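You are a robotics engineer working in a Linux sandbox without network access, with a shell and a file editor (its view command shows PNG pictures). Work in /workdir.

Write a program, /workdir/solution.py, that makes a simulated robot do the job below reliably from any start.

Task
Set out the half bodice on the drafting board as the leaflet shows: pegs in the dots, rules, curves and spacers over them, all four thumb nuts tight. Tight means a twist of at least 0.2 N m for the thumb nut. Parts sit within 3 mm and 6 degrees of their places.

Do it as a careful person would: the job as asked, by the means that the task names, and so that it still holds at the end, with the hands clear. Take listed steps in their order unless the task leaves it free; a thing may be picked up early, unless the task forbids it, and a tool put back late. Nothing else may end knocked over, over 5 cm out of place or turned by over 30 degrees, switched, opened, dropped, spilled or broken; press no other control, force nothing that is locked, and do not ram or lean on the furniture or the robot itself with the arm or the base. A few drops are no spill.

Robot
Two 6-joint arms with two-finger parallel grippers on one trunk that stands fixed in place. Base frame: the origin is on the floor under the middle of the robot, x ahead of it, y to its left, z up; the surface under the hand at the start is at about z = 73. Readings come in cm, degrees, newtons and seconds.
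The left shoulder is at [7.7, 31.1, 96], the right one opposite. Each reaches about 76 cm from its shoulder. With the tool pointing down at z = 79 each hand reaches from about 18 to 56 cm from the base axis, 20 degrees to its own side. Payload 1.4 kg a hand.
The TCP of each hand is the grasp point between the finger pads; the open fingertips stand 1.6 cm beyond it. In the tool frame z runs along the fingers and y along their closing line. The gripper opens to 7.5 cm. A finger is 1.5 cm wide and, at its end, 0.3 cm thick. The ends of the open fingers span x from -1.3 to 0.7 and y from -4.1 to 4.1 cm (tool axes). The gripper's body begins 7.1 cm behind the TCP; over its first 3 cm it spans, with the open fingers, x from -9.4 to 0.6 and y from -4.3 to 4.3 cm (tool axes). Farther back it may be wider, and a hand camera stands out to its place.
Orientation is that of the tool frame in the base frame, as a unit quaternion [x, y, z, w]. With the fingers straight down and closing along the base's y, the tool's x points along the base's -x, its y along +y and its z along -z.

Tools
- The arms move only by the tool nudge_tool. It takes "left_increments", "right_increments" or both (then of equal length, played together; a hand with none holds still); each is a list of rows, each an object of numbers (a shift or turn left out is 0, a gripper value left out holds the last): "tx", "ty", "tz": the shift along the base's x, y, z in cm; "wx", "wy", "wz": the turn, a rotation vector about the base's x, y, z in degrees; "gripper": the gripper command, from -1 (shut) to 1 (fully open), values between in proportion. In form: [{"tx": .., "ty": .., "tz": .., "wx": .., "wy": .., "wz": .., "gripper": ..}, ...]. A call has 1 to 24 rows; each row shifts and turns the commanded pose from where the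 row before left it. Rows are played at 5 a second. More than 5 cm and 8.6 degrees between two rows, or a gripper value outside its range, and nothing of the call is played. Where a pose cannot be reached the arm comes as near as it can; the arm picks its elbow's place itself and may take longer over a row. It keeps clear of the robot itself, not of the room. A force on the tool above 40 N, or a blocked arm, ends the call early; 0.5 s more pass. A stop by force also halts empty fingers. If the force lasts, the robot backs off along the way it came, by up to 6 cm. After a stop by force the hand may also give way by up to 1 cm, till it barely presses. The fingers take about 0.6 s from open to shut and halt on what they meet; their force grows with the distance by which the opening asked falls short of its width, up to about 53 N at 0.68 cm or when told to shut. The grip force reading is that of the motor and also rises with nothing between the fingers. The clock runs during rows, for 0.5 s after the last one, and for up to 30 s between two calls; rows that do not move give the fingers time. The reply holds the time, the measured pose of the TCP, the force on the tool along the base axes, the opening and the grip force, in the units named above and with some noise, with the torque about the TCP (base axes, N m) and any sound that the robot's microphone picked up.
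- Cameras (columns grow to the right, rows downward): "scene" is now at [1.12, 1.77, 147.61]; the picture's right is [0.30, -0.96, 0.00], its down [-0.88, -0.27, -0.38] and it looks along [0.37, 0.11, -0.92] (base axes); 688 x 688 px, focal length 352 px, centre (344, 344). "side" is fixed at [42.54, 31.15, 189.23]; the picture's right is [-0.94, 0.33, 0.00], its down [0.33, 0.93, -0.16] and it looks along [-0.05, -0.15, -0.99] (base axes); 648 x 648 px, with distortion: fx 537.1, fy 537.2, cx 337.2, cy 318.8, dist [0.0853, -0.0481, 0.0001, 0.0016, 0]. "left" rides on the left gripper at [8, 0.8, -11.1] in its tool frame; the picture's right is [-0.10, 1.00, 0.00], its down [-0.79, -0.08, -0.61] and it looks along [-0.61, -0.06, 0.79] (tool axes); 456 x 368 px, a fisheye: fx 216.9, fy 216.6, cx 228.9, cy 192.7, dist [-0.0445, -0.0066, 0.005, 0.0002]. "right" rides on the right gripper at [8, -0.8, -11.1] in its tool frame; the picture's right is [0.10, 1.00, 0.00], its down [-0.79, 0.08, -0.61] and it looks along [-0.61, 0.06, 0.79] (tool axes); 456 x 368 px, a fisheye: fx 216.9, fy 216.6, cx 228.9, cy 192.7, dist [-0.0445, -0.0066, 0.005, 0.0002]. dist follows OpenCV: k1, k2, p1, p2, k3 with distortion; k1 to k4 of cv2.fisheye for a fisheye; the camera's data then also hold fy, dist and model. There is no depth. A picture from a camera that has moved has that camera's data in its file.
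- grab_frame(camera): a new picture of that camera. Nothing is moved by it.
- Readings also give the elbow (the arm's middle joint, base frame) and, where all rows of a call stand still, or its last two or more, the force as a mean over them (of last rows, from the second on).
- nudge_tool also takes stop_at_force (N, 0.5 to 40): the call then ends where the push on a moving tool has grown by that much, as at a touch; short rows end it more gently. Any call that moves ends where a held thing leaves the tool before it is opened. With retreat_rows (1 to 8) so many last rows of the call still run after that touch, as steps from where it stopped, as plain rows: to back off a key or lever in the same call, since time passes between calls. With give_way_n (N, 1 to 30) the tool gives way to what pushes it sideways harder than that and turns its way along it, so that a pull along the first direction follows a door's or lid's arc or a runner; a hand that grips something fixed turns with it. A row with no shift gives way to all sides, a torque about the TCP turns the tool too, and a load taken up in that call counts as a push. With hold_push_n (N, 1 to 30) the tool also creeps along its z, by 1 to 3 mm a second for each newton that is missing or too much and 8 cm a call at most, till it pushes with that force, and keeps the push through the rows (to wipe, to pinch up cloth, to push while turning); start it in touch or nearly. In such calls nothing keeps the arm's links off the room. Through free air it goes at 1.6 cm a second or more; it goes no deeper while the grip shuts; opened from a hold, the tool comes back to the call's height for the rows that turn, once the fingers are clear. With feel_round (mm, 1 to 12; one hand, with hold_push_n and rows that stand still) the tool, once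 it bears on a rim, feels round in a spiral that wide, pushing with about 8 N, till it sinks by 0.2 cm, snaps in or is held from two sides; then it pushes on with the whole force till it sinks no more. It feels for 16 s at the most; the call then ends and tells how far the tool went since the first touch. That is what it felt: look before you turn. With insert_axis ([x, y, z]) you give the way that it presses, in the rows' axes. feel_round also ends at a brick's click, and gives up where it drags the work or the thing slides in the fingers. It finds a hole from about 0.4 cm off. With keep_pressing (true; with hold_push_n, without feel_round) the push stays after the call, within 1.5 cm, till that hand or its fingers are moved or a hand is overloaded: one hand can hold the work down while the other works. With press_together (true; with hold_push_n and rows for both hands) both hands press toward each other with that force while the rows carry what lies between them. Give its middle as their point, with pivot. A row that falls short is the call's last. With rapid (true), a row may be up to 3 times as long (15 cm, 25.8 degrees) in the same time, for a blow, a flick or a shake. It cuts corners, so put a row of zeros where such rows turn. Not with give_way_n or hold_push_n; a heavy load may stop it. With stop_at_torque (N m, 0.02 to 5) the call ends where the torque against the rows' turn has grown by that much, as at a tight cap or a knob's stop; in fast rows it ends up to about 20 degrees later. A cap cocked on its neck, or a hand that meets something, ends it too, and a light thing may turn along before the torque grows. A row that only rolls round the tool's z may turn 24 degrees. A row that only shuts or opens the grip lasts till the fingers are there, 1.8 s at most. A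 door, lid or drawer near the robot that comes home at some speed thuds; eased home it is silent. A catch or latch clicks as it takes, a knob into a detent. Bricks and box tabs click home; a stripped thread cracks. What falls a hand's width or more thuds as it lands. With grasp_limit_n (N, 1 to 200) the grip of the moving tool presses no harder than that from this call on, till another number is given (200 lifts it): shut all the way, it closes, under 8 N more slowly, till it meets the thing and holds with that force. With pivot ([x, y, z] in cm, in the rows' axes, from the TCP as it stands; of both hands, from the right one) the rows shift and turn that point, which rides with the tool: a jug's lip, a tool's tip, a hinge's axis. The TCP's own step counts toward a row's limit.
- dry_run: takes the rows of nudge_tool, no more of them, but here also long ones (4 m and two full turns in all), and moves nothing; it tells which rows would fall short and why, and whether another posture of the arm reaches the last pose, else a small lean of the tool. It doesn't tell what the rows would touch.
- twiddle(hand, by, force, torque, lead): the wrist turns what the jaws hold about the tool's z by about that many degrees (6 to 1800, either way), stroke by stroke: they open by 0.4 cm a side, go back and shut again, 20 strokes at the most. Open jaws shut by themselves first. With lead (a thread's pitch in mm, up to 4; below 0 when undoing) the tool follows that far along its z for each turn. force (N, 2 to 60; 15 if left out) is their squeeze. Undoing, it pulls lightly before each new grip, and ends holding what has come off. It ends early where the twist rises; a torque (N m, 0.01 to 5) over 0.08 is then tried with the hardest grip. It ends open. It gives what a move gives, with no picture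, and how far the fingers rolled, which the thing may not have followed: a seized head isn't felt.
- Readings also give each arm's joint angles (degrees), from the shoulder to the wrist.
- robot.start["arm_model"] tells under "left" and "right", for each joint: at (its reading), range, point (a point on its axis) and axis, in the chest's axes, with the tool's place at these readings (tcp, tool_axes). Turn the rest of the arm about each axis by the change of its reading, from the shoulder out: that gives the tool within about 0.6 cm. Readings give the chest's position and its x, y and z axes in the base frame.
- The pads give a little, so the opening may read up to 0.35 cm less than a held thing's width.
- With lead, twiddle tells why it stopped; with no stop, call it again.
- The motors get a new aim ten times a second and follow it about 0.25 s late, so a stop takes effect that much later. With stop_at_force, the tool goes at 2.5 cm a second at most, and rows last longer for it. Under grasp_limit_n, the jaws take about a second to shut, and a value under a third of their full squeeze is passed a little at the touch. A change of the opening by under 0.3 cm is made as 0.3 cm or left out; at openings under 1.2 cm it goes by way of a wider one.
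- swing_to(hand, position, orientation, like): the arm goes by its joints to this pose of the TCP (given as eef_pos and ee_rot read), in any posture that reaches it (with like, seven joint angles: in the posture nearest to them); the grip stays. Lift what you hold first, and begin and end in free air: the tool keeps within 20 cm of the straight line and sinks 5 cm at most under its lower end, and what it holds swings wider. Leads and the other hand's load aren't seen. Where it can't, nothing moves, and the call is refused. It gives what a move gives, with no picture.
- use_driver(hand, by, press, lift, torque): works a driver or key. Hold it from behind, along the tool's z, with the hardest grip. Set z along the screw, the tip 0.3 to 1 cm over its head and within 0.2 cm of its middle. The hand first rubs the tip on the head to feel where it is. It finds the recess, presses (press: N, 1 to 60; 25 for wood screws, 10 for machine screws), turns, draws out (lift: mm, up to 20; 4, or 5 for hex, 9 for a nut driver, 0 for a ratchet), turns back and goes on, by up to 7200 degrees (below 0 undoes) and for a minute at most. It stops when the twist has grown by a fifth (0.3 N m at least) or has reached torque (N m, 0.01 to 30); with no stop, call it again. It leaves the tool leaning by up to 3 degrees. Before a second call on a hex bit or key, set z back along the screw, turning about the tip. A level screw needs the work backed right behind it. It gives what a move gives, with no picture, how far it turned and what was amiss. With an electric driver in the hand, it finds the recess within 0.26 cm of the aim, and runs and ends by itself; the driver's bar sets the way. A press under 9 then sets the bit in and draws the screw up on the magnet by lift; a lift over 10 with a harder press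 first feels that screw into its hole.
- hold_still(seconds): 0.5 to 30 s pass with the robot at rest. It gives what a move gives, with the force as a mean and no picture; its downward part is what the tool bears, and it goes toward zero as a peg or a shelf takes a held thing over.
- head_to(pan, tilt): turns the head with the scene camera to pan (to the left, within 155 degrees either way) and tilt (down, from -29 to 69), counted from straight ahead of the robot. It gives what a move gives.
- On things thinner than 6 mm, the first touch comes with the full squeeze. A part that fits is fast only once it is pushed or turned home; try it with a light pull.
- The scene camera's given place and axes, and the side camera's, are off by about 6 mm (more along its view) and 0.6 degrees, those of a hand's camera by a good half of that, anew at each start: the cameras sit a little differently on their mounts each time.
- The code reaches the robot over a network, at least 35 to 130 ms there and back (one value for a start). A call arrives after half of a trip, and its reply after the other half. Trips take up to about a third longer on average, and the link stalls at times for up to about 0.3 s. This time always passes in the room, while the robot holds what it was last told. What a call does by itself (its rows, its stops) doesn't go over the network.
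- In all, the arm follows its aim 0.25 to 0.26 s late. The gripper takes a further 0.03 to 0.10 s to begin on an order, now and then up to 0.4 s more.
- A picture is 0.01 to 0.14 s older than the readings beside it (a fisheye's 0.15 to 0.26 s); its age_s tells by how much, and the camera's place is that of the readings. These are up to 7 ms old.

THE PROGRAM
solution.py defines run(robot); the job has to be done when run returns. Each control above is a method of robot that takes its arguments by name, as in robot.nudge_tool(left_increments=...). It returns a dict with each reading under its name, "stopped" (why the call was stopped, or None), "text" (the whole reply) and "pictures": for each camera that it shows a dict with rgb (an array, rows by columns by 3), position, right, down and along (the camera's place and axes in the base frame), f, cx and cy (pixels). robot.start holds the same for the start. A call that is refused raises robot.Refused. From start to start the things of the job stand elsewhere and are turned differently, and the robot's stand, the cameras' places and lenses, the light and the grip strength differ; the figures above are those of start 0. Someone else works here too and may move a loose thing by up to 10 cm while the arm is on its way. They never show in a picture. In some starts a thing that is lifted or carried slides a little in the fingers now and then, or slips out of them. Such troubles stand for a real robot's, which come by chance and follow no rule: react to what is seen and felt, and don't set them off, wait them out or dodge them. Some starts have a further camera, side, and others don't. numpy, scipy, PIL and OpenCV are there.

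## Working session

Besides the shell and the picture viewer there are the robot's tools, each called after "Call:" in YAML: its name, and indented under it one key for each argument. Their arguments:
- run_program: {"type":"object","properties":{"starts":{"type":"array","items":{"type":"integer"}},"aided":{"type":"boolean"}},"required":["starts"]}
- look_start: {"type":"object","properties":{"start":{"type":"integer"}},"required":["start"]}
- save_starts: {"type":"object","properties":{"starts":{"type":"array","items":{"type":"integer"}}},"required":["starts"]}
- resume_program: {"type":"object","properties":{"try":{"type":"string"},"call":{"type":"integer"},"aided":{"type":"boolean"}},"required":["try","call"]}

Start 0 reads:
time_s: 0.0
left_eef_pos: [26.54, 46.47, 99.64]
left_ee_rot: [-0.004, 1.0, 0.003, -0.002]
left_ft_force: [0.8, 1.2, 0.6]
left_moment: [0.01, 0.04, -0.03]
left_gripper_width: 7.5
left_grasp_force: 0.0
left_joint angles: [-33.2, 5.9, 0.0, 94.7, 79.4, 90.5, -32.9]
left_elbow: [9.88, 32.59, 122.3]
right_eef_pos: [30.57, -13.02, 95.11]
right_ee_rot: [-0.005, 1.0, 0.004, -0.001]
right_ft_force: [0.6, -0.5, -0.2]
right_moment: [-0.01, 0.0, -0.02]
right_gripper_width: 7.5
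right_grasp_force: 0.1
right_joint angles: [30.1, 14.0, 0.0, 95.3, 70.4, 89.5, 29.6]
right_elbow: [13.29, -25.8, 121.6]
chest position: [0.01, -0.0, 96.0]
chest axes: [[1.0, 0.0004, 0.0], [-0.0004, 1.0, 0.0], [0.0, 0.0, 1.0]]
head pan, tilt: [17.2, 67.4]
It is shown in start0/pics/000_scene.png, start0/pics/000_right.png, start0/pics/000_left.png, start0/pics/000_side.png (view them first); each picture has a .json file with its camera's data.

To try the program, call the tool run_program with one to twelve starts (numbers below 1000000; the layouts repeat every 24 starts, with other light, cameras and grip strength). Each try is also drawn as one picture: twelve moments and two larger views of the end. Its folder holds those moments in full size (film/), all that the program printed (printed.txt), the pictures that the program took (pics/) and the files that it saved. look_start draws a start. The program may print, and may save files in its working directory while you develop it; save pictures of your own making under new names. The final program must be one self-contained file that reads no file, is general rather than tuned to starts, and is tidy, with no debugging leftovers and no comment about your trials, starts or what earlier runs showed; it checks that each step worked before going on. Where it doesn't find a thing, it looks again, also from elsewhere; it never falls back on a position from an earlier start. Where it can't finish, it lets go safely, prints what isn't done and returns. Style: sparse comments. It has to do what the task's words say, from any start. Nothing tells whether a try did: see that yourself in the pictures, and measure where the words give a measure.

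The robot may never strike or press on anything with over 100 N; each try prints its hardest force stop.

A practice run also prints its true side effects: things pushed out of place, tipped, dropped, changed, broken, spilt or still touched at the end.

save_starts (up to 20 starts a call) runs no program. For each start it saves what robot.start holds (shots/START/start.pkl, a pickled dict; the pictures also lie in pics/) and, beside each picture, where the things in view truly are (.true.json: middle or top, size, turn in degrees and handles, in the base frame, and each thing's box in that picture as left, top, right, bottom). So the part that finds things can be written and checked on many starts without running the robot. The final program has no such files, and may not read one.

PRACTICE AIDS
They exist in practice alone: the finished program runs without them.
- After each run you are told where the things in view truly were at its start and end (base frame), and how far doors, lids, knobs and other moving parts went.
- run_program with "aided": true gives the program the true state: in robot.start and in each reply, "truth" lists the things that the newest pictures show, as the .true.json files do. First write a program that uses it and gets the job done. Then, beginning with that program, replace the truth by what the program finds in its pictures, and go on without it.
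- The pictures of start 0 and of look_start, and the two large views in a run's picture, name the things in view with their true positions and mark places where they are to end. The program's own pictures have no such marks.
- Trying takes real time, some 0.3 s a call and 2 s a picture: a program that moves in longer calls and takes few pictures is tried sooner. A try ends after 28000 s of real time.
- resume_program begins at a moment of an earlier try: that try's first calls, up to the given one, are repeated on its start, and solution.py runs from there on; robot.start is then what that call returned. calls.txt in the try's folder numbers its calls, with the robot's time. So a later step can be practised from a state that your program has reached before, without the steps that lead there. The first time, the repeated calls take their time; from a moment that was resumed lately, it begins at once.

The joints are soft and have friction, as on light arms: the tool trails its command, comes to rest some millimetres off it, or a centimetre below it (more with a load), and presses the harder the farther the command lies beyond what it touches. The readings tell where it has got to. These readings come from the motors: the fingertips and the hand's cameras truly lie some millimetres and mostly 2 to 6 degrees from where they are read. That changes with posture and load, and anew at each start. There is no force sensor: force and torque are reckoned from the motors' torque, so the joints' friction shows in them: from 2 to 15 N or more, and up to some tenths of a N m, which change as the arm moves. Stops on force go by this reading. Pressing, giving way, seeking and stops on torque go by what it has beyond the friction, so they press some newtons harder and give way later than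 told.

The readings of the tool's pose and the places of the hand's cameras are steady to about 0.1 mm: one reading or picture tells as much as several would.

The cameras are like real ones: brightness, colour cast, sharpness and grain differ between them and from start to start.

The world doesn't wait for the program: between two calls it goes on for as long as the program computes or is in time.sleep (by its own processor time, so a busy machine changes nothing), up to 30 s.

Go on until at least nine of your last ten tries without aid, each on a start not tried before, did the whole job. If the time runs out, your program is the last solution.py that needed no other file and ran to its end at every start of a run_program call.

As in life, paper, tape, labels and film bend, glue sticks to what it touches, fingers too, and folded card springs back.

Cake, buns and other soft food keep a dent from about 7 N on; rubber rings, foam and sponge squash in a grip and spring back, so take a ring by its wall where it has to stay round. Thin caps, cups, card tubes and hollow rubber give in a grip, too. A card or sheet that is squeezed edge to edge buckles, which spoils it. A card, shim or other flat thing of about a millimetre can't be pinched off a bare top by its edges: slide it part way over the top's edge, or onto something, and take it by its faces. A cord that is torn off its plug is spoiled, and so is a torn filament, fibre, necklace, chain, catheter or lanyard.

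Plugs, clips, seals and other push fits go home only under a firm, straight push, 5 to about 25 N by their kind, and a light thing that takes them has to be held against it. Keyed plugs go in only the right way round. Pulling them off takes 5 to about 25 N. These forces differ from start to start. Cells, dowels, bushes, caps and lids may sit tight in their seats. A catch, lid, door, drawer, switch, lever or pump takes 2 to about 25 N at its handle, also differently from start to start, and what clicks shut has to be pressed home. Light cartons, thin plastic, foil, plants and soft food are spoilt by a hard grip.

```bash
cd /workdir; ls -laR . | head -50; cat start0/pics/*.json; nproc; free -g; python3 -c "import cv2, scipy, numpy; print(cv2.__version__, scipy.__version__, numpy.__version__)"
```

```text
.:
total 16
drwxr-xr-x  4 agent agent 4096 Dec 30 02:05 .
drwxr-xr-x 22 root  root  4096 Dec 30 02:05 ..
drwxr-xr-x  2 agent agent 4096 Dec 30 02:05 pics
drwxr-xr-x  3 agent agent 4096 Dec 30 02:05 start0

./pics:
total 8
drwxr-xr-x 2 agent agent 4096 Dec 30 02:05 .
drwxr-xr-x 4 agent agent 4096 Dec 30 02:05 ..

./start0:
total 12
drwxr-xr-x 3 agent agent 4096 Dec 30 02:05 .
drwxr-xr-x 4 agent agent 4096 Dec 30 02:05 ..
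drwxr-xr-x 2 agent agent 4096 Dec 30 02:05 pics

./start0/pics:
total 1724
drwxr-xr-x 2 agent agent   4096 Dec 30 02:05 .
drwxr-xr-x 3 agent agent   4096 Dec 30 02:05 ..
-rw-r--r-- 1 agent agent    273 Jan  1  1970 000_left.json
-rw-r--r-- 1 agent agent 245551 Jan  1  1970 000_left.png
-rw-r--r-- 1 agent agent    273 Jan  1  1970 000_right.json
-rw-r--r-- 1 agent agent 250096 Jan  1  1970 000_right.png
-rw-r--r-- 1 agent agent    193 Jan  1  1970 000_scene.json
-rw-r--r-- 1 agent agent 649034 Jan  1  1970 000_scene.png
-rw-r--r-- 1 agent agent    270 Jan  1  1970 000_side.json
-rw-r--r-- 1 agent agent 588263 Jan  1  1970 000_side.png
{"position": [18.47, 47.09, 110.76], "right": [0.0909, 0.9959, 0.0045], "down": [0.7901, -0.0748, 0.6084], "along": [0.6061, -0.0517, -0.7937], "f": 216.9, "cx": 228.9, "cy": 192.7, "fy": 216.6, "dist": [-0.0445, -0.0066, 0.005, 0.0002], "model": "fisheye", "age_s": 0.175}{"position": [22.62, -14.08, 106.21], "right": [-0.1078, 0.9941, 0.0076], "down": [0.7872, 0.0808, 0.6114], "along": [0.6072, 0.0719, -0.7913], "f": 216.9, "cx": 228.9, "cy": 192.7, "fy": 216.6, "dist": [-0.0445, -0.0066, 0.005, 0.0002], "model": "fisheye", "age_s": 0.245}{"position": [1.12, 1.77, 147.61], "right": [0.2959, -0.9552, 0.0], "down": [-0.8819, -0.2732, -0.3842], "along": [0.367, 0.1137, -0.9233], "f": 351.5, "cx": 344.0, "cy": 344.0, "age_s": 0.029}{"position": [42.54, 31.15, 189.23], "right": [-0.944, 0.33, 0.0], "down": [0.3259, 0.932, -0.1586], "along": [-0.0524, -0.1497, -0.9873], "f": 537.1, "cx": 337.2, "cy": 318.8, "fy": 537.2, "dist": [0.0853, -0.0481, 0.0001, 0.0016, 0], "model": "radial", "age_s": 0.039}2
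               total        used        free      shared  buff/cache   available
Mem:               3           0           3           0           0           3
Swap:              0           0           0
4.12.0 1.16.1 2.3.5
```

View /workdir/start0/pics/000_scene.png

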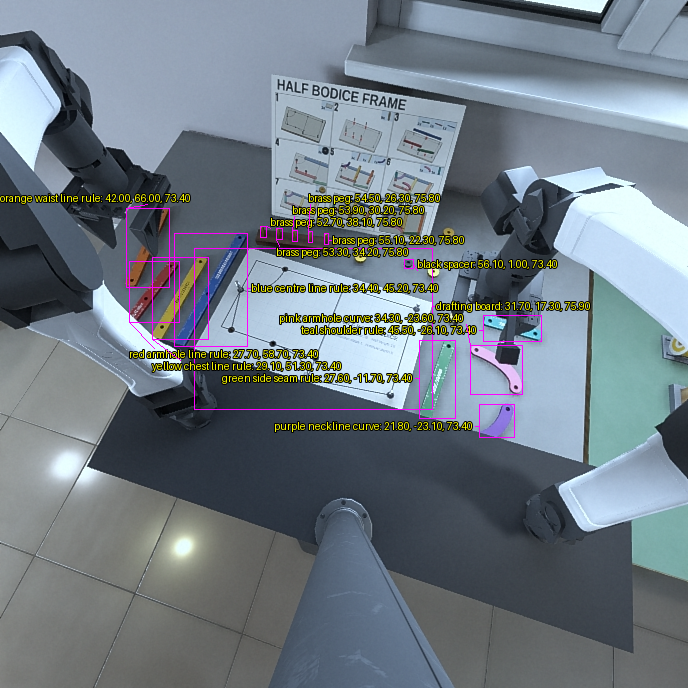

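View /workdir/start0/pics/000_right.png

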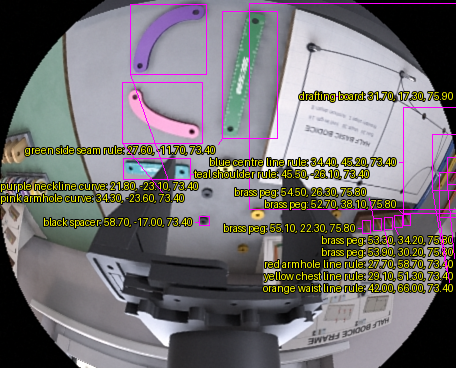

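View /workdir/start0/pics/000_left.png

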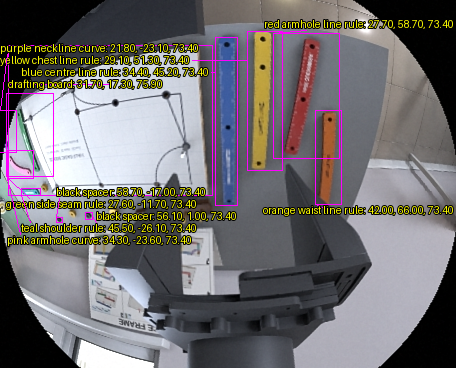

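View /workdir/start0/pics/000_side.png

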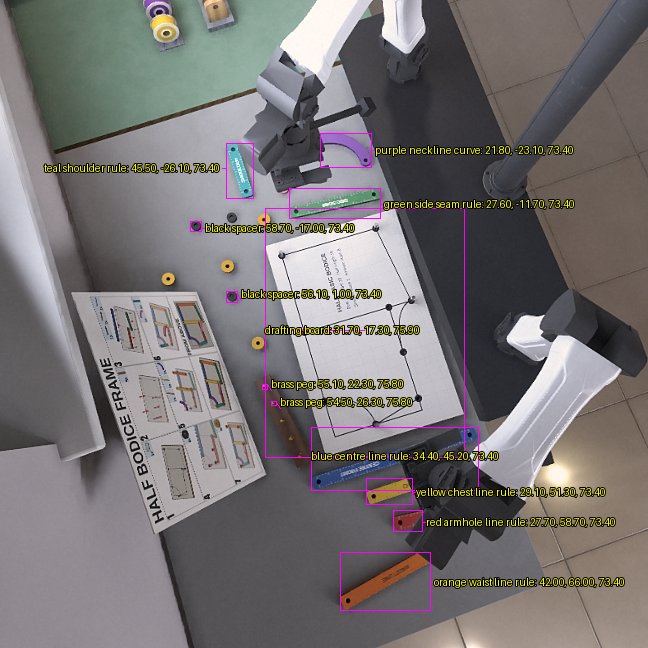

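Call:
save_starts:
  starts: [0,1,2,3,4,5,6,7,8,9,10,11]

```text
shots/0: start.pkl, pics/000_scene.true.json, pics/000_right.true.json, pics/000_left.true.json, pics/000_side.true.json
shots/1: start.pkl, pics/000_scene.true.json, pics/000_right.true.json, pics/000_left.true.json, pics/000_side.true.json
shots/2: start.pkl, pics/000_scene.true.json, pics/000_right.true.json, pics/000_left.true.json, pics/000_side.true.json
shots/3: start.pkl, pics/000_scene.true.json, pics/000_right.true.json, pics/000_left.true.json, pics/000_side.true.json
shots/4: start.pkl, pics/000_scene.true.json, pics/000_right.true.json, pics/000_left.true.json, pics/000_side.true.json
shots/5: start.pkl, pics/000_scene.true.json, pics/000_right.true.json, pics/000_left.true.json, pics/000_side.true.json
shots/6: start.pkl, pics/000_scene.true.json, pics/000_right.true.json, pics/000_left.true.json, pics/000_side.true.json
shots/7: start.pkl, pics/000_scene.true.json, pics/000_right.true.json, pics/000_left.true.json, pics/000_side.true.json
shots/8: start.pkl, pics/000_scene.true.json, pics/000_right.true.json, pics/000_left.true.json, pics/000_side.true.json
shots/9: start.pkl, pics/000_scene.true.json, pics/000_right.true.json, pics/000_left.true.json, pics/000_side.true.json
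shots/10: start.pkl, pics/000_scene.true.json, pics/000_right.true.json, pics/000_left.true.json, pics/000_side.true.json
shots/11: start.pkl, pics/000_scene.true.json, pics/000_right.true.json, pics/000_left.true.json, pics/000_side.true.json
```

```bash
cd /workdir; ls -R shots/0; for c in scene right left side; do echo == $c; cat shots/0/pics/000_$c.true.json; echo; done; python3 -c "
import pickle
s=pickle.load(open('shots/0/start.pkl','rb'))
for k,v in s.items():
    if k!='pictures': print(k, repr(v)[:3000])
for k,v in s['pictures'].items(): print(k,{a:(b if a!='rgb' else b.shape) for a,b in v.items()})
"
```

```text
shots/0:
pics
start.pkl

shots/0/pics:
000_left.json
000_left.png
000_left.true.json
000_right.json
000_right.png
000_right.true.json
000_scene.json
000_scene.png
000_scene.true.json
000_side.json
000_side.png
000_side.true.json
== scene
{"time_s": 0.0, "things": [{"name": "drafting board", "centre": [31.7, 17.3, 75.9], "size": [47.0, 30.0, 5.8], "yaw": -93.0, "tilt": 0, "foot_top_z": [73.0, 78.8], "box": [194, 248, 432, 409]}, {"name": "brass peg", "centre": [52.7, 38.1, 75.8], "size": [0.8, 0.8, 4.6], "yaw": 99.0, "tilt": 0, "foot_top_z": [73.5, 78.1], "box": [260, 226, 266, 237]}, {"name": "brass peg", "centre": [53.3, 34.2, 75.8], "size": [0.8, 0.8, 4.6], "yaw": 99.0, "tilt": 0, "foot_top_z": [73.5, 78.1], "box": [276, 228, 282, 239]}, {"name": "brass peg", "centre": [53.9, 30.2, 75.8], "size": [0.8, 0.8, 4.6], "yaw": 99.0, "tilt": 0, "foot_top_z": [73.5, 78.1], "box": [292, 230, 297, 241]}, {"name": "brass peg", "centre": [54.5, 26.3, 75.8], "size": [0.8, 0.8, 4.6], "yaw": 99.0, "tilt": 0, "foot_top_z": [73.5, 78.1], "box": [308, 231, 312, 242]}, {"name": "brass peg", "centre": [55.1, 22.3, 75.8], "size": [0.8, 0.8, 4.6], "yaw": 99.0, "tilt": 0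, "foot_top_z": [73.5, 78.1], "box": [324, 233, 328, 244]}, {"name": "blue centre line rule", "centre": [34.4, 45.2, 73.4], "size": [35.6, 2.6, 0.8], "yaw": -3.0, "tilt": 0, "foot_top_z": [73.0, 73.8], "box": [174, 233, 247, 346]}, {"name": "red armhole line rule", "centre": [27.7, 58.7, 73.4], "size": [22.9, 2.6, 0.8], "yaw": -7.0, "tilt": 0, "foot_top_z": [73.0, 73.8], "box": [129, 261, 179, 322]}, {"name": "green side seam rule", "centre": [27.6, -11.7, 73.4], "size": [20.6, 2.6, 0.8], "yaw": -6.0, "tilt": 0, "foot_top_z": [73.0, 73.8], "box": [419, 340, 455, 418]}, {"name": "yellow chest line rule", "centre": [29.1, 51.3, 73.4], "size": [26.7, 2.6, 0.8], "yaw": 178.0, "tilt": 0, "foot_top_z": [73.0, 73.8], "box": [152, 257, 208, 339]}, {"name": "orange waist line rule", "centre": [42.0, 66.0, 73.4], "size": [24.2, 2.6, 0.8], "yaw": 8.0, "tilt": 0, "foot_top_z": [73.0, 73.8], "box": [126, 208, 169, 287]}, {"name": "purple neckline curve", "centre": [21.8, -23.1, 73.4], "size": [10.0, 11.3, 0.8], "yaw": -95.0, "tilt": 0, "foot_top_z": [73.0, 73.8], "box": [479, 404, 514, 437]}, {"name": "teal shoulder rule", "centre": [45.5, -26.1, 73.4], "size": [13.1, 2.6, 0.8], "yaw": -92.0, "tilt": 0, "foot_top_z": [73.0, 73.8], "box": [483, 315, 541, 341]}, {"name": "pink armhole curve", "centre": [34.3, -23.6, 73.4], "size": [12.6, 7.5, 0.8], "yaw": -97.0, "tilt": 0, "foot_top_z": [73.0, 73.8], "box": [470, 345, 522, 394]}, {"name": "black spacer", "centre": [56.1, 1.0, 73.4], "size": [2.2, 2.1, 0.8], "yaw": 151.0, "tilt": 0, "foot_top_z": [73.0, 73.8], "box": [404, 259, 413, 268]}, {"name": "black spacer", "centre": [58.7, -17.0, 73.4], "size": [2.2, 2.1, 0.8], "yaw": 103.0, "tilt": 0, "foot_top_z": [73.0, 73.8]}]}
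== right
{"time_s": 0.0, "things": [{"name": "drafting board", "centre": [31.7, 17.3, 75.9], "size": [47.0, 30.0, 5.8], "yaw": -93.0, "tilt": 0, "foot_top_z": [73.0, 78.8], "box": [249, 3, 461, 209]}, {"name": "brass peg", "centre": [52.7, 38.1, 75.8], "size": [0.8, 0.8, 4.6], "yaw": 99.0, "tilt": 0, "foot_top_z": [73.5, 78.1], "box": [403, 214, 410, 225]}, {"name": "brass peg", "centre": [53.3, 34.2, 75.8], "size": [0.8, 0.8, 4.6], "yaw": 99.0, "tilt": 0, "foot_top_z": [73.5, 78.1], "box": [394, 215, 402, 227]}, {"name": "brass peg", "centre": [53.9, 30.2, 75.8], "size": [0.8, 0.8, 4.6], "yaw": 99.0, "tilt": 0, "foot_top_z": [73.5, 78.1], "box": [384, 217, 392, 229]}, {"name": "brass peg", "centre": [54.5, 26.3, 75.8], "size": [0.8, 0.8, 4.6], "yaw": 99.0, "tilt": 0, "foot_top_z": [73.5, 78.1], "box": [373, 218, 381, 230]}, {"name": "brass peg", "centre": [55.1, 22.3, 75.8], "size": [0.8, 0.8, 4.6], "yaw": 99.0, "tilt": 0, "foot_top_z": [73.5, 78.1], "box": [362, 220, 370, 233]}, {"name": "blue centre line rule", "centre": [34.4, 45.2, 73.4], "size": [35.6, 2.6, 0.8], "yaw": -3.0, "tilt": 0, "foot_top_z": [73.0, 73.8], "box": [403, 107, 461, 213]}, {"name": "red armhole line rule", "centre": [27.7, 58.7, 73.4], "size": [22.9, 2.6, 0.8], "yaw": -7.0, "tilt": 0, "foot_top_z": [73.0, 73.8], "box": [447, 157, 461, 184]}, {"name": "green side seam rule", "centre": [27.6, -11.7, 73.4], "size": [20.6, 2.6, 0.8], "yaw": -6.0, "tilt": 0, "foot_top_z": [73.0, 73.8], "box": [222, 11, 277, 138]}, {"name": "yellow chest line rule", "centre": [29.1, 51.3, 73.4], "size": [26.7, 2.6, 0.8], "yaw": 178.0, "tilt": 0, "foot_top_z": [73.0, 73.8], "box": [432, 134, 461, 190]}, {"name": "orange waist line rule", "centre": [42.0, 66.0, 73.4], "size": [24.2, 2.6, 0.8], "yaw": 8.0, "tilt": 0, "foot_top_z":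 [73.0, 73.8], "box": [439, 172, 460, 217]}, {"name": "purple neckline curve", "centre": [21.8, -23.1, 73.4], "size": [10.0, 11.3, 0.8], "yaw": -95.0, "tilt": 0, "foot_top_z": [73.0, 73.8], "box": [130, 4, 206, 74]}, {"name": "teal shoulder rule", "centre": [45.5, -26.1, 73.4], "size": [13.1, 2.6, 0.8], "yaw": -92.0, "tilt": 0, "foot_top_z": [73.0, 73.8], "box": [123, 158, 190, 179]}, {"name": "pink armhole curve", "centre": [34.3, -23.6, 73.4], "size": [12.6, 7.5, 0.8], "yaw": -97.0, "tilt": 0, "foot_top_z": [73.0, 73.8], "box": [122, 82, 202, 143]}, {"name": "black spacer", "centre": [56.1, 1.0, 73.4], "size": [2.2, 2.1, 0.8], "yaw": 151.0, "tilt": 0, "foot_top_z": [73.0, 73.8]}, {"name": "black spacer", "centre": [58.7, -17.0, 73.4], "size": [2.2, 2.1, 0.8], "yaw": 103.0, "tilt": 0, "foot_top_z": [73.0, 73.8], "box": [199, 216, 209, 225]}]}
== left
{"time_s": 0.0, "things": [{"name": "drafting board", "centre": [31.7, 17.3, 75.9], "size": [47.0, 30.0, 5.8], "yaw": -93.0, "tilt": 0, "foot_top_z": [73.0, 78.8], "box": [8, 45, 212, 195]}, {"name": "brass peg", "centre": [52.7, 38.1, 75.8], "size": [0.8, 0.8, 4.6], "yaw": 99.0, "tilt": 0, "foot_top_z": [73.5, 78.1]}, {"name": "brass peg", "centre": [53.3, 34.2, 75.8], "size": [0.8, 0.8, 4.6], "yaw": 99.0, "tilt": 0, "foot_top_z": [73.5, 78.1]}, {"name": "brass peg", "centre": [53.9, 30.2, 75.8], "size": [0.8, 0.8, 4.6], "yaw": 99.0, "tilt": 0, "foot_top_z": [73.5, 78.1]}, {"name": "brass peg", "centre": [54.5, 26.3, 75.8], "size": [0.8, 0.8, 4.6], "yaw": 99.0, "tilt": 0, "foot_top_z": [73.5, 78.1]}, {"name": "brass peg", "centre": [55.1, 22.3, 75.8], "size": [0.8, 0.8, 4.6], "yaw": 99.0, "tilt": 0, "foot_top_z": [73.5, 78.1]}, {"name": "blue centre line rule", "centre": [34.4, 45.2, 73.4], "size": [35.6, 2.6, 0.8], "yaw":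 -3.0, "tilt": 0, "foot_top_z": [73.0, 73.8], "box": [215, 37, 237, 205]}, {"name": "red armhole line rule", "centre": [27.7, 58.7, 73.4], "size": [22.9, 2.6, 0.8], "yaw": -7.0, "tilt": 0, "foot_top_z": [73.0, 73.8], "box": [273, 33, 339, 158]}, {"name": "green side seam rule", "centre": [27.6, -11.7, 73.4], "size": [20.6, 2.6, 0.8], "yaw": -6.0, "tilt": 0, "foot_top_z": [73.0, 73.8], "box": [6, 93, 53, 176]}, {"name": "yellow chest line rule", "centre": [29.1, 51.3, 73.4], "size": [26.7, 2.6, 0.8], "yaw": 178.0, "tilt": 0, "foot_top_z": [73.0, 73.8], "box": [247, 31, 282, 170]}, {"name": "orange waist line rule", "centre": [42.0, 66.0, 73.4], "size": [24.2, 2.6, 0.8], "yaw": 8.0, "tilt": 0, "foot_top_z": [73.0, 73.8], "box": [315, 110, 341, 204]}, {"name": "purple neckline curve", "centre": [21.8, -23.1, 73.4], "size": [10.0, 11.3, 0.8], "yaw": -95.0, "tilt": 0, "foot_top_z": [73.0, 73.8], "box": [-1, 110, 16, 152]}, {"name": "teal shoulder rule", "centre": [45.5, -26.1, 73.4], "size": [13.1, 2.6, 0.8], "yaw": -92.0, "tilt": 0, "foot_top_z": [73.0, 73.8], "box": [21, 188, 40, 195]}, {"name": "pink armhole curve", "centre": [34.3, -23.6, 73.4], "size": [12.6, 7.5, 0.8], "yaw": -97.0, "tilt": 0, "foot_top_z": [73.0, 73.8], "box": [7, 150, 33, 178]}, {"name": "black spacer", "centre": [56.1, 1.0, 73.4], "size": [2.2, 2.1, 0.8], "yaw": 151.0, "tilt": 0, "foot_top_z": [73.0, 73.8], "box": [85, 212, 92, 219]}, {"name": "black spacer", "centre": [58.7, -17.0, 73.4], "size": [2.2, 2.1, 0.8], "yaw": 103.0, "tilt": 0, "foot_top_z": [73.0, 73.8], "box": [56, 217, 62, 222]}]}
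== side
{"time_s": 0.0, "things": [{"name": "drafting board", "centre": [31.7, 17.3, 75.9], "size": [47.0, 30.0, 5.8], "yaw": -93.0, "tilt": 0, "foot_top_z": [73.0, 78.8], "box": [265, 208, 464, 457]}, {"name": "brass peg", "centre": [52.7, 38.1, 75.8], "size": [0.8, 0.8, 4.6], "yaw": 99.0, "tilt": 0, "foot_top_z": [73.5, 78.1]}, {"name": "brass peg", "centre": [53.3, 34.2, 75.8], "size": [0.8, 0.8, 4.6], "yaw": 99.0, "tilt": 0, "foot_top_z": [73.5, 78.1]}, {"name": "brass peg", "centre": [53.9, 30.2, 75.8], "size": [0.8, 0.8, 4.6], "yaw": 99.0, "tilt": 0, "foot_top_z": [73.5, 78.1]}, {"name": "brass peg", "centre": [54.5, 26.3, 75.8], "size": [0.8, 0.8, 4.6], "yaw": 99.0, "tilt": 0, "foot_top_z": [73.5, 78.1], "box": [271, 401, 276, 405]}, {"name": "brass peg", "centre": [55.1, 22.3, 75.8], "size": [0.8, 0.8, 4.6], "yaw": 99.0, "tilt": 0, "foot_top_z": [73.5, 78.1], "box": [262, 384, 267, 389]}, {"name": "blue centre line rule", "centre": [34.4, 45.2, 73.4], "size": [35.6, 2.6, 0.8], "yaw": -3.0, "tilt": 0, "foot_top_z": [73.0, 73.8], "box": [311, 427, 478, 490]}, {"name": "red armhole line rule", "centre": [27.7, 58.7, 73.4], "size": [22.9, 2.6, 0.8], "yaw": -7.0, "tilt": 0, "foot_top_z": [73.0, 73.8], "box": [393, 510, 422, 531]}, {"name": "green side seam rule", "centre": [27.6, -11.7, 73.4], "size": [20.6, 2.6, 0.8], "yaw": -6.0, "tilt": 0, "foot_top_z": [73.0, 73.8], "box": [289, 188, 380, 218]}, {"name": "yellow chest line rule", "centre": [29.1, 51.3, 73.4], "size": [26.7, 2.6, 0.8], "yaw": 178.0, "tilt": 0, "foot_top_z": [73.0, 73.8], "box": [366, 478, 412, 504]}, {"name": "orange waist line rule", "centre": [42.0, 66.0, 73.4], "size": [24.2, 2.6, 0.8], "yaw": 8.0, "tilt": 0, "foot_top_z": [73.0, 73.8], "box": [340, 552, 430, 610]}, {"name": "purple neckline curve",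 "centre": [21.8, -23.1, 73.4], "size": [10.0, 11.3, 0.8], "yaw": -95.0, "tilt": 0, "foot_top_z": [73.0, 73.8], "box": [320, 133, 371, 167]}, {"name": "teal shoulder rule", "centre": [45.5, -26.1, 73.4], "size": [13.1, 2.6, 0.8], "yaw": -92.0, "tilt": 0, "foot_top_z": [73.0, 73.8], "box": [226, 143, 253, 198]}, {"name": "pink armhole curve", "centre": [34.3, -23.6, 73.4], "size": [12.6, 7.5, 0.8], "yaw": -97.0, "tilt": 0, "foot_top_z": [73.0, 73.8]}, {"name": "black spacer", "centre": [56.1, 1.0, 73.4], "size": [2.2, 2.1, 0.8], "yaw": 151.0, "tilt": 0, "foot_top_z": [73.0, 73.8], "box": [226, 291, 237, 302]}, {"name": "black spacer", "centre": [58.7, -17.0, 73.4], "size": [2.2, 2.1, 0.8], "yaw": 103.0, "tilt": 0, "foot_top_z": [73.0, 73.8], "box": [190, 221, 201, 231]}]}
stopped None
text 'time_s: 0.0\nleft_eef_pos: [26.54, 46.47, 99.64]\nleft_ee_rot: [-0.004, 1.0, 0.003, -0.002]\nleft_ft_force: [0.8, 1.2, 0.6]\nleft_moment: [0.01, 0.04, -0.03]\nleft_gripper_width: 7.5\nleft_grasp_force: 0.0\nleft_joint angles: [-33.2, 5.9, 0.0, 94.7, 79.4, 90.5, -32.9]\nleft_elbow: [9.88, 32.59, 122.3]\nright_eef_pos: [30.57, -13.02, 95.11]\nright_ee_rot: [-0.005, 1.0, 0.004, -0.001]\nright_ft_force: [0.6, -0.5, -0.2]\nright_moment: [-0.01, 0.0, -0.02]\nright_gripper_width: 7.5\nright_grasp_force: 0.1\nright_joint angles: [30.1, 14.0, 0.0, 95.3, 70.4, 89.5, 29.6]\nright_elbow: [13.29, -25.8, 121.6]\nchest position: [0.01, -0.0, 96.0]\nchest axes: [[1.0, 0.0004, 0.0], [-0.0004, 1.0, 0.0], [0.0, 0.0, 1.0]]\nhead pan, tilt: [17.2, 67.4]'
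time_s 0.0
left_eef_pos [26.54, 46.47, 99.64]
left_ee_rot [-0.004, 1.0, 0.003, -0.002]
left_ft_force [0.8, 1.2, 0.6]
left_moment [0.01, 0.04, -0.03]
left_gripper_width 7.5
left_grasp_force 0.0
left_joint angles [-33.2, 5.9, 0.0, 94.7, 79.4, 90.5, -32.9]
left_elbow [9.88, 32.59, 122.3]
right_eef_pos [30.57, -13.02, 95.11]
right_ee_rot [-0.005, 1.0, 0.004, -0.001]
right_ft_force [0.6, -0.5, -0.2]
right_moment [-0.01, 0.0, -0.02]
right_gripper_width 7.5
right_grasp_force 0.1
right_joint angles [30.1, 14.0, 0.0, 95.3, 70.4, 89.5, 29.6]
right_elbow [13.29, -25.8, 121.6]
chest position [0.01, -0.0, 96.0]
chest axes [[1.0, 0.0004, 0.0], [-0.0004, 1.0, 0.0], [0.0, 0.0, 1.0]]
head pan, tilt [17.2, 67.4]
arm_model {'left': {'at': [-33.22, 5.92, 0.0, 94.71, 79.37, 90.46, -32.89], 'range': [[-148.0, 173.0], [-88.0, 118.0], [0.0, 0.0], [2.0, 175.0], [-88.0, 88.0], [2.0, 178.0], [-118.0, 118.0]], 'point': [[6.0, 30.0, -4.09], [7.67, 31.09, 0.0], [7.67, 31.09, 0.0], [9.95, 32.59, 26.26], [31.02, 46.38, 27.64], [34.33, 48.55, 20.24], [31.01, 46.41, 16.71]], 'axis': [[0.0, 0.0, -1.0], [-0.5479, 0.8366, 0.0], [0.0, 0.0, 0.0], [-0.5479, 0.8366, 0.0], [-0.5479, 0.8366, 0.0], [0.8366, 0.5479, 0.0001], [0.0043, -0.0067, 1.0]], 'slides': [False, False, False, False, False, False, False], 'tcp': [26.55, 46.47, 3.63], 'tool_axes': [[-1.0, -0.0058, 0.0043], [-0.0058, 1.0, 0.0067], [-0.0043, 0.0067, -1.0]]}, 'right': {'at': [30.13, 14.03, 0.0, 95.35, 70.42, 89.48, 29.57], 'range': [[-148.0, 173.0], [-88.0, 118.0], [0.0, 0.0], [2.0, 175.0], [-88.0, 88.0], [2.0, 178.0], [-118.0, 118.0]], 'point': [[6.0, -30.0, -4.09], [7.73, -28.99, 0.0], [7.73, -28.99, 0.0], [13.27, -25.78, 25.61], [34.98, -13.18, 23.14], [38.42, -11.18, 15.76], [34.99, -13.13, 12.21]], 'axis': [[0.0, 0.0, 1.0], [-0.502, 0.8649, 0.0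], [0.0, 0.0, 0.0], [-0.502, 0.8649, 0.0], [-0.502, 0.8649, 0.0], [-0.8649, -0.502, -0.0035], [-0.0015, 0.0095, -1.0]], 'slides': [False, False, False, False, False, False, False], 'tcp': [30.57, -13.05, -0.88], 'tool_axes': [[-1.0, -0.0098, 0.0015], [-0.0098, 0.9999, 0.0096], [-0.0015, 0.0095, -1.0]]}}
scene {'position': array([  1.12,   1.77, 147.61]), 'right': array([ 0.2959, -0.9552,  0.    ]), 'down': array([-0.8819, -0.2732, -0.3842]), 'along': array([ 0.367 ,  0.1137, -0.9233]), 'f': 351.5, 'cx': 344.0, 'cy': 344.0, 'age_s': 0.029, 'rgb': (688, 688, 3)}
right {'position': array([ 22.62, -14.08, 106.21]), 'right': array([-0.1078,  0.9941,  0.0076]), 'down': array([0.7872, 0.0808, 0.6114]), 'along': array([ 0.6072,  0.0719, -0.7913]), 'f': 216.9, 'cx': 228.9, 'cy': 192.7, 'fy': 216.6, 'dist': array([-0.0445, -0.0066,  0.005 ,  0.0002]), 'model': 'fisheye', 'age_s': 0.245, 'rgb': (368, 456, 3)}
left {'position': array([ 18.47,  47.09, 110.76]), 'right': array([0.0909, 0.9959, 0.0045]), 'down': array([ 0.7901, -0.0748,  0.6084]), 'along': array([ 0.6061, -0.0517, -0.7937]), 'f': 216.9, 'cx': 228.9, 'cy': 192.7, 'fy': 216.6, 'dist': array([-0.0445, -0.0066,  0.005 ,  0.0002]), 'model': 'fisheye', 'age_s': 0.175, 'rgb': (368, 456, 3)}
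side {'position': array([ 42.54,  31.15, 189.23]), 'right': array([-0.944,  0.33 ,  0.   ]), 'down': array([ 0.3259,  0.932 , -0.1586]), 'along': array([-0.0524, -0.1497, -0.9873]), 'f': 537.1, 'cx': 337.2, 'cy': 318.8, 'fy': 537.2, 'dist': array([ 0.0853, -0.0481,  0.0001,  0.0016,  0.    ]), 'model': 'radial', 'age_s': 0.039, 'rgb': (648, 648, 3)}
```

Call:
save_starts:
  starts: [12,13,14,15,16,17,18,19,20,21,22,23]

```text
shots/12: start.pkl, pics/000_scene.true.json, pics/000_right.true.json, pics/000_left.true.json, pics/000_side.true.json
shots/13: start.pkl, pics/000_scene.true.json, pics/000_right.true.json, pics/000_left.true.json, pics/000_side.true.json
shots/14: start.pkl, pics/000_scene.true.json, pics/000_right.true.json, pics/000_left.true.json, pics/000_side.true.json
shots/15: start.pkl, pics/000_scene.true.json, pics/000_right.true.json, pics/000_left.true.json, pics/000_side.true.json
shots/16: start.pkl, pics/000_scene.true.json, pics/000_right.true.json, pics/000_left.true.json, pics/000_side.true.json
shots/17: start.pkl, pics/000_scene.true.json, pics/000_right.true.json, pics/000_left.true.json, pics/000_side.true.json
shots/18: start.pkl, pics/000_scene.true.json, pics/000_right.true.json, pics/000_left.true.json, pics/000_side.true.json
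shots/19: start.pkl, pics/000_scene.true.json, pics/000_right.true.json, pics/000_left.true.json, pics/000_side.true.json
shots/20: start.pkl, pics/000_scene.true.json, pics/000_right.true.json, pics/000_left.true.json, pics/000_side.true.json
shots/21: start.pkl, pics/000_scene.true.json, pics/000_right.true.json, pics/000_left.true.json, pics/000_side.true.json
shots/22: start.pkl, pics/000_scene.true.json, pics/000_right.true.json, pics/000_left.true.json, pics/000_side.true.json
shots/23: start.pkl, pics/000_scene.true.json, pics/000_right.true.json, pics/000_left.true.json, pics/000_side.true.json
```

```bash
cd /workdir; mkdir -p v; python3 -c "
import cv2
a=cv2.imread('shots/0/pics/000_scene.png')
cv2.imwrite('v/a.png',cv2.resize(a[60:450,110:560],None,fx=3,fy=3,interpolation=cv2.INTER_CUBIC))
cv2.imwrite('v/b.png',cv2.resize(a[70:250,260:480],None,fx=6,fy=6,interpolation=cv2.INTER_CUBIC))
"
```

```text
(no output)
```

View /workdir/v/a.png

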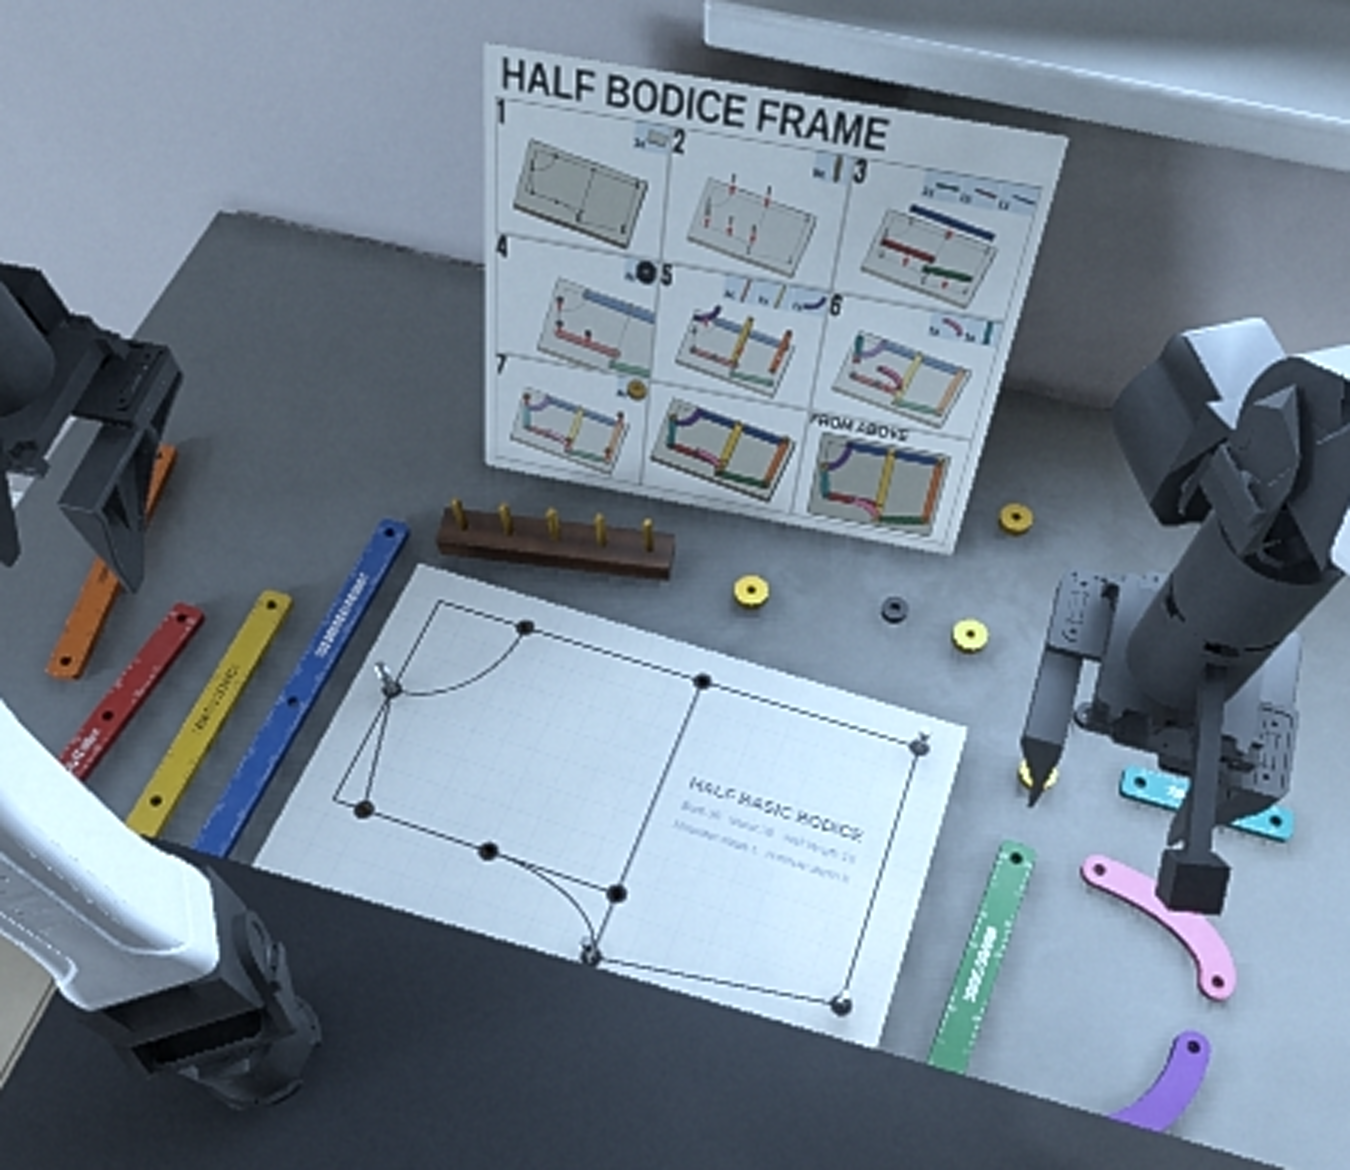

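View /workdir/v/b.png

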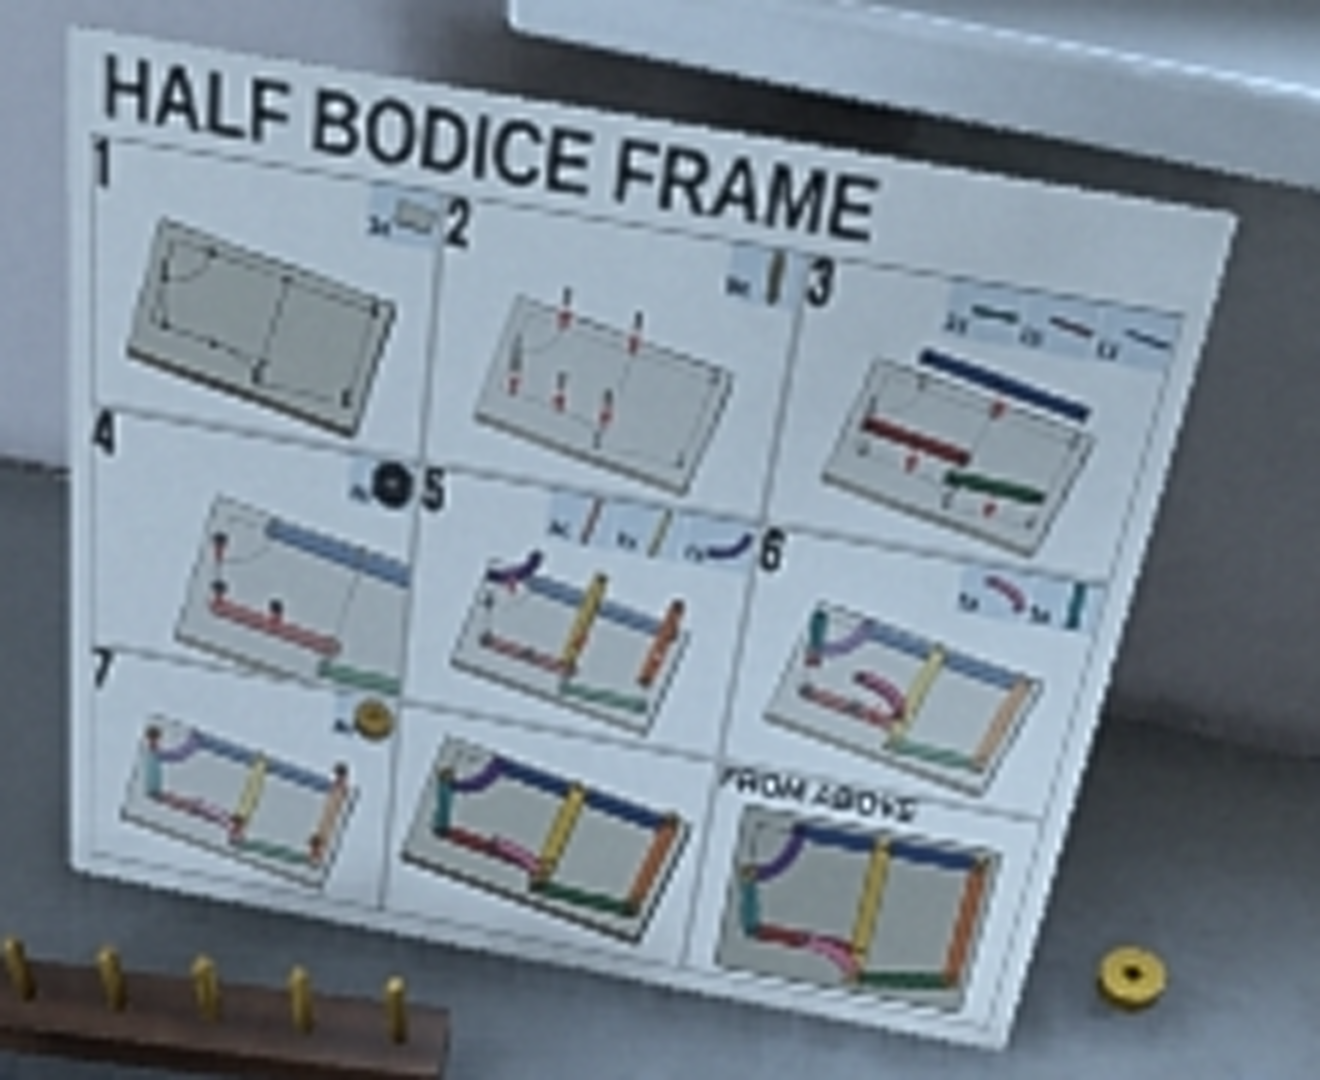

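```bash
cd /workdir; python3 -c "
import cv2, numpy as np
for k in range(4):
    ims=[]
    for i in range(6*k,6*k+6):
        a=cv2.imread(f'shots/{i}/pics/000_scene.png')
        a=cv2.resize(a[40:480,60:640],None,fx=1.15,fy=1.15,interpolation=cv2.INTER_CUBIC)
        cv2.putText(a,str(i),(10,30),0,1,(0,0,255),2)
        ims.append(a)
    cv2.imwrite(f'v/m{k}.png',np.vstack([np.hstack(ims[:3]),np.hstack(ims[3:])]))
"
```

```text
(no output)
```

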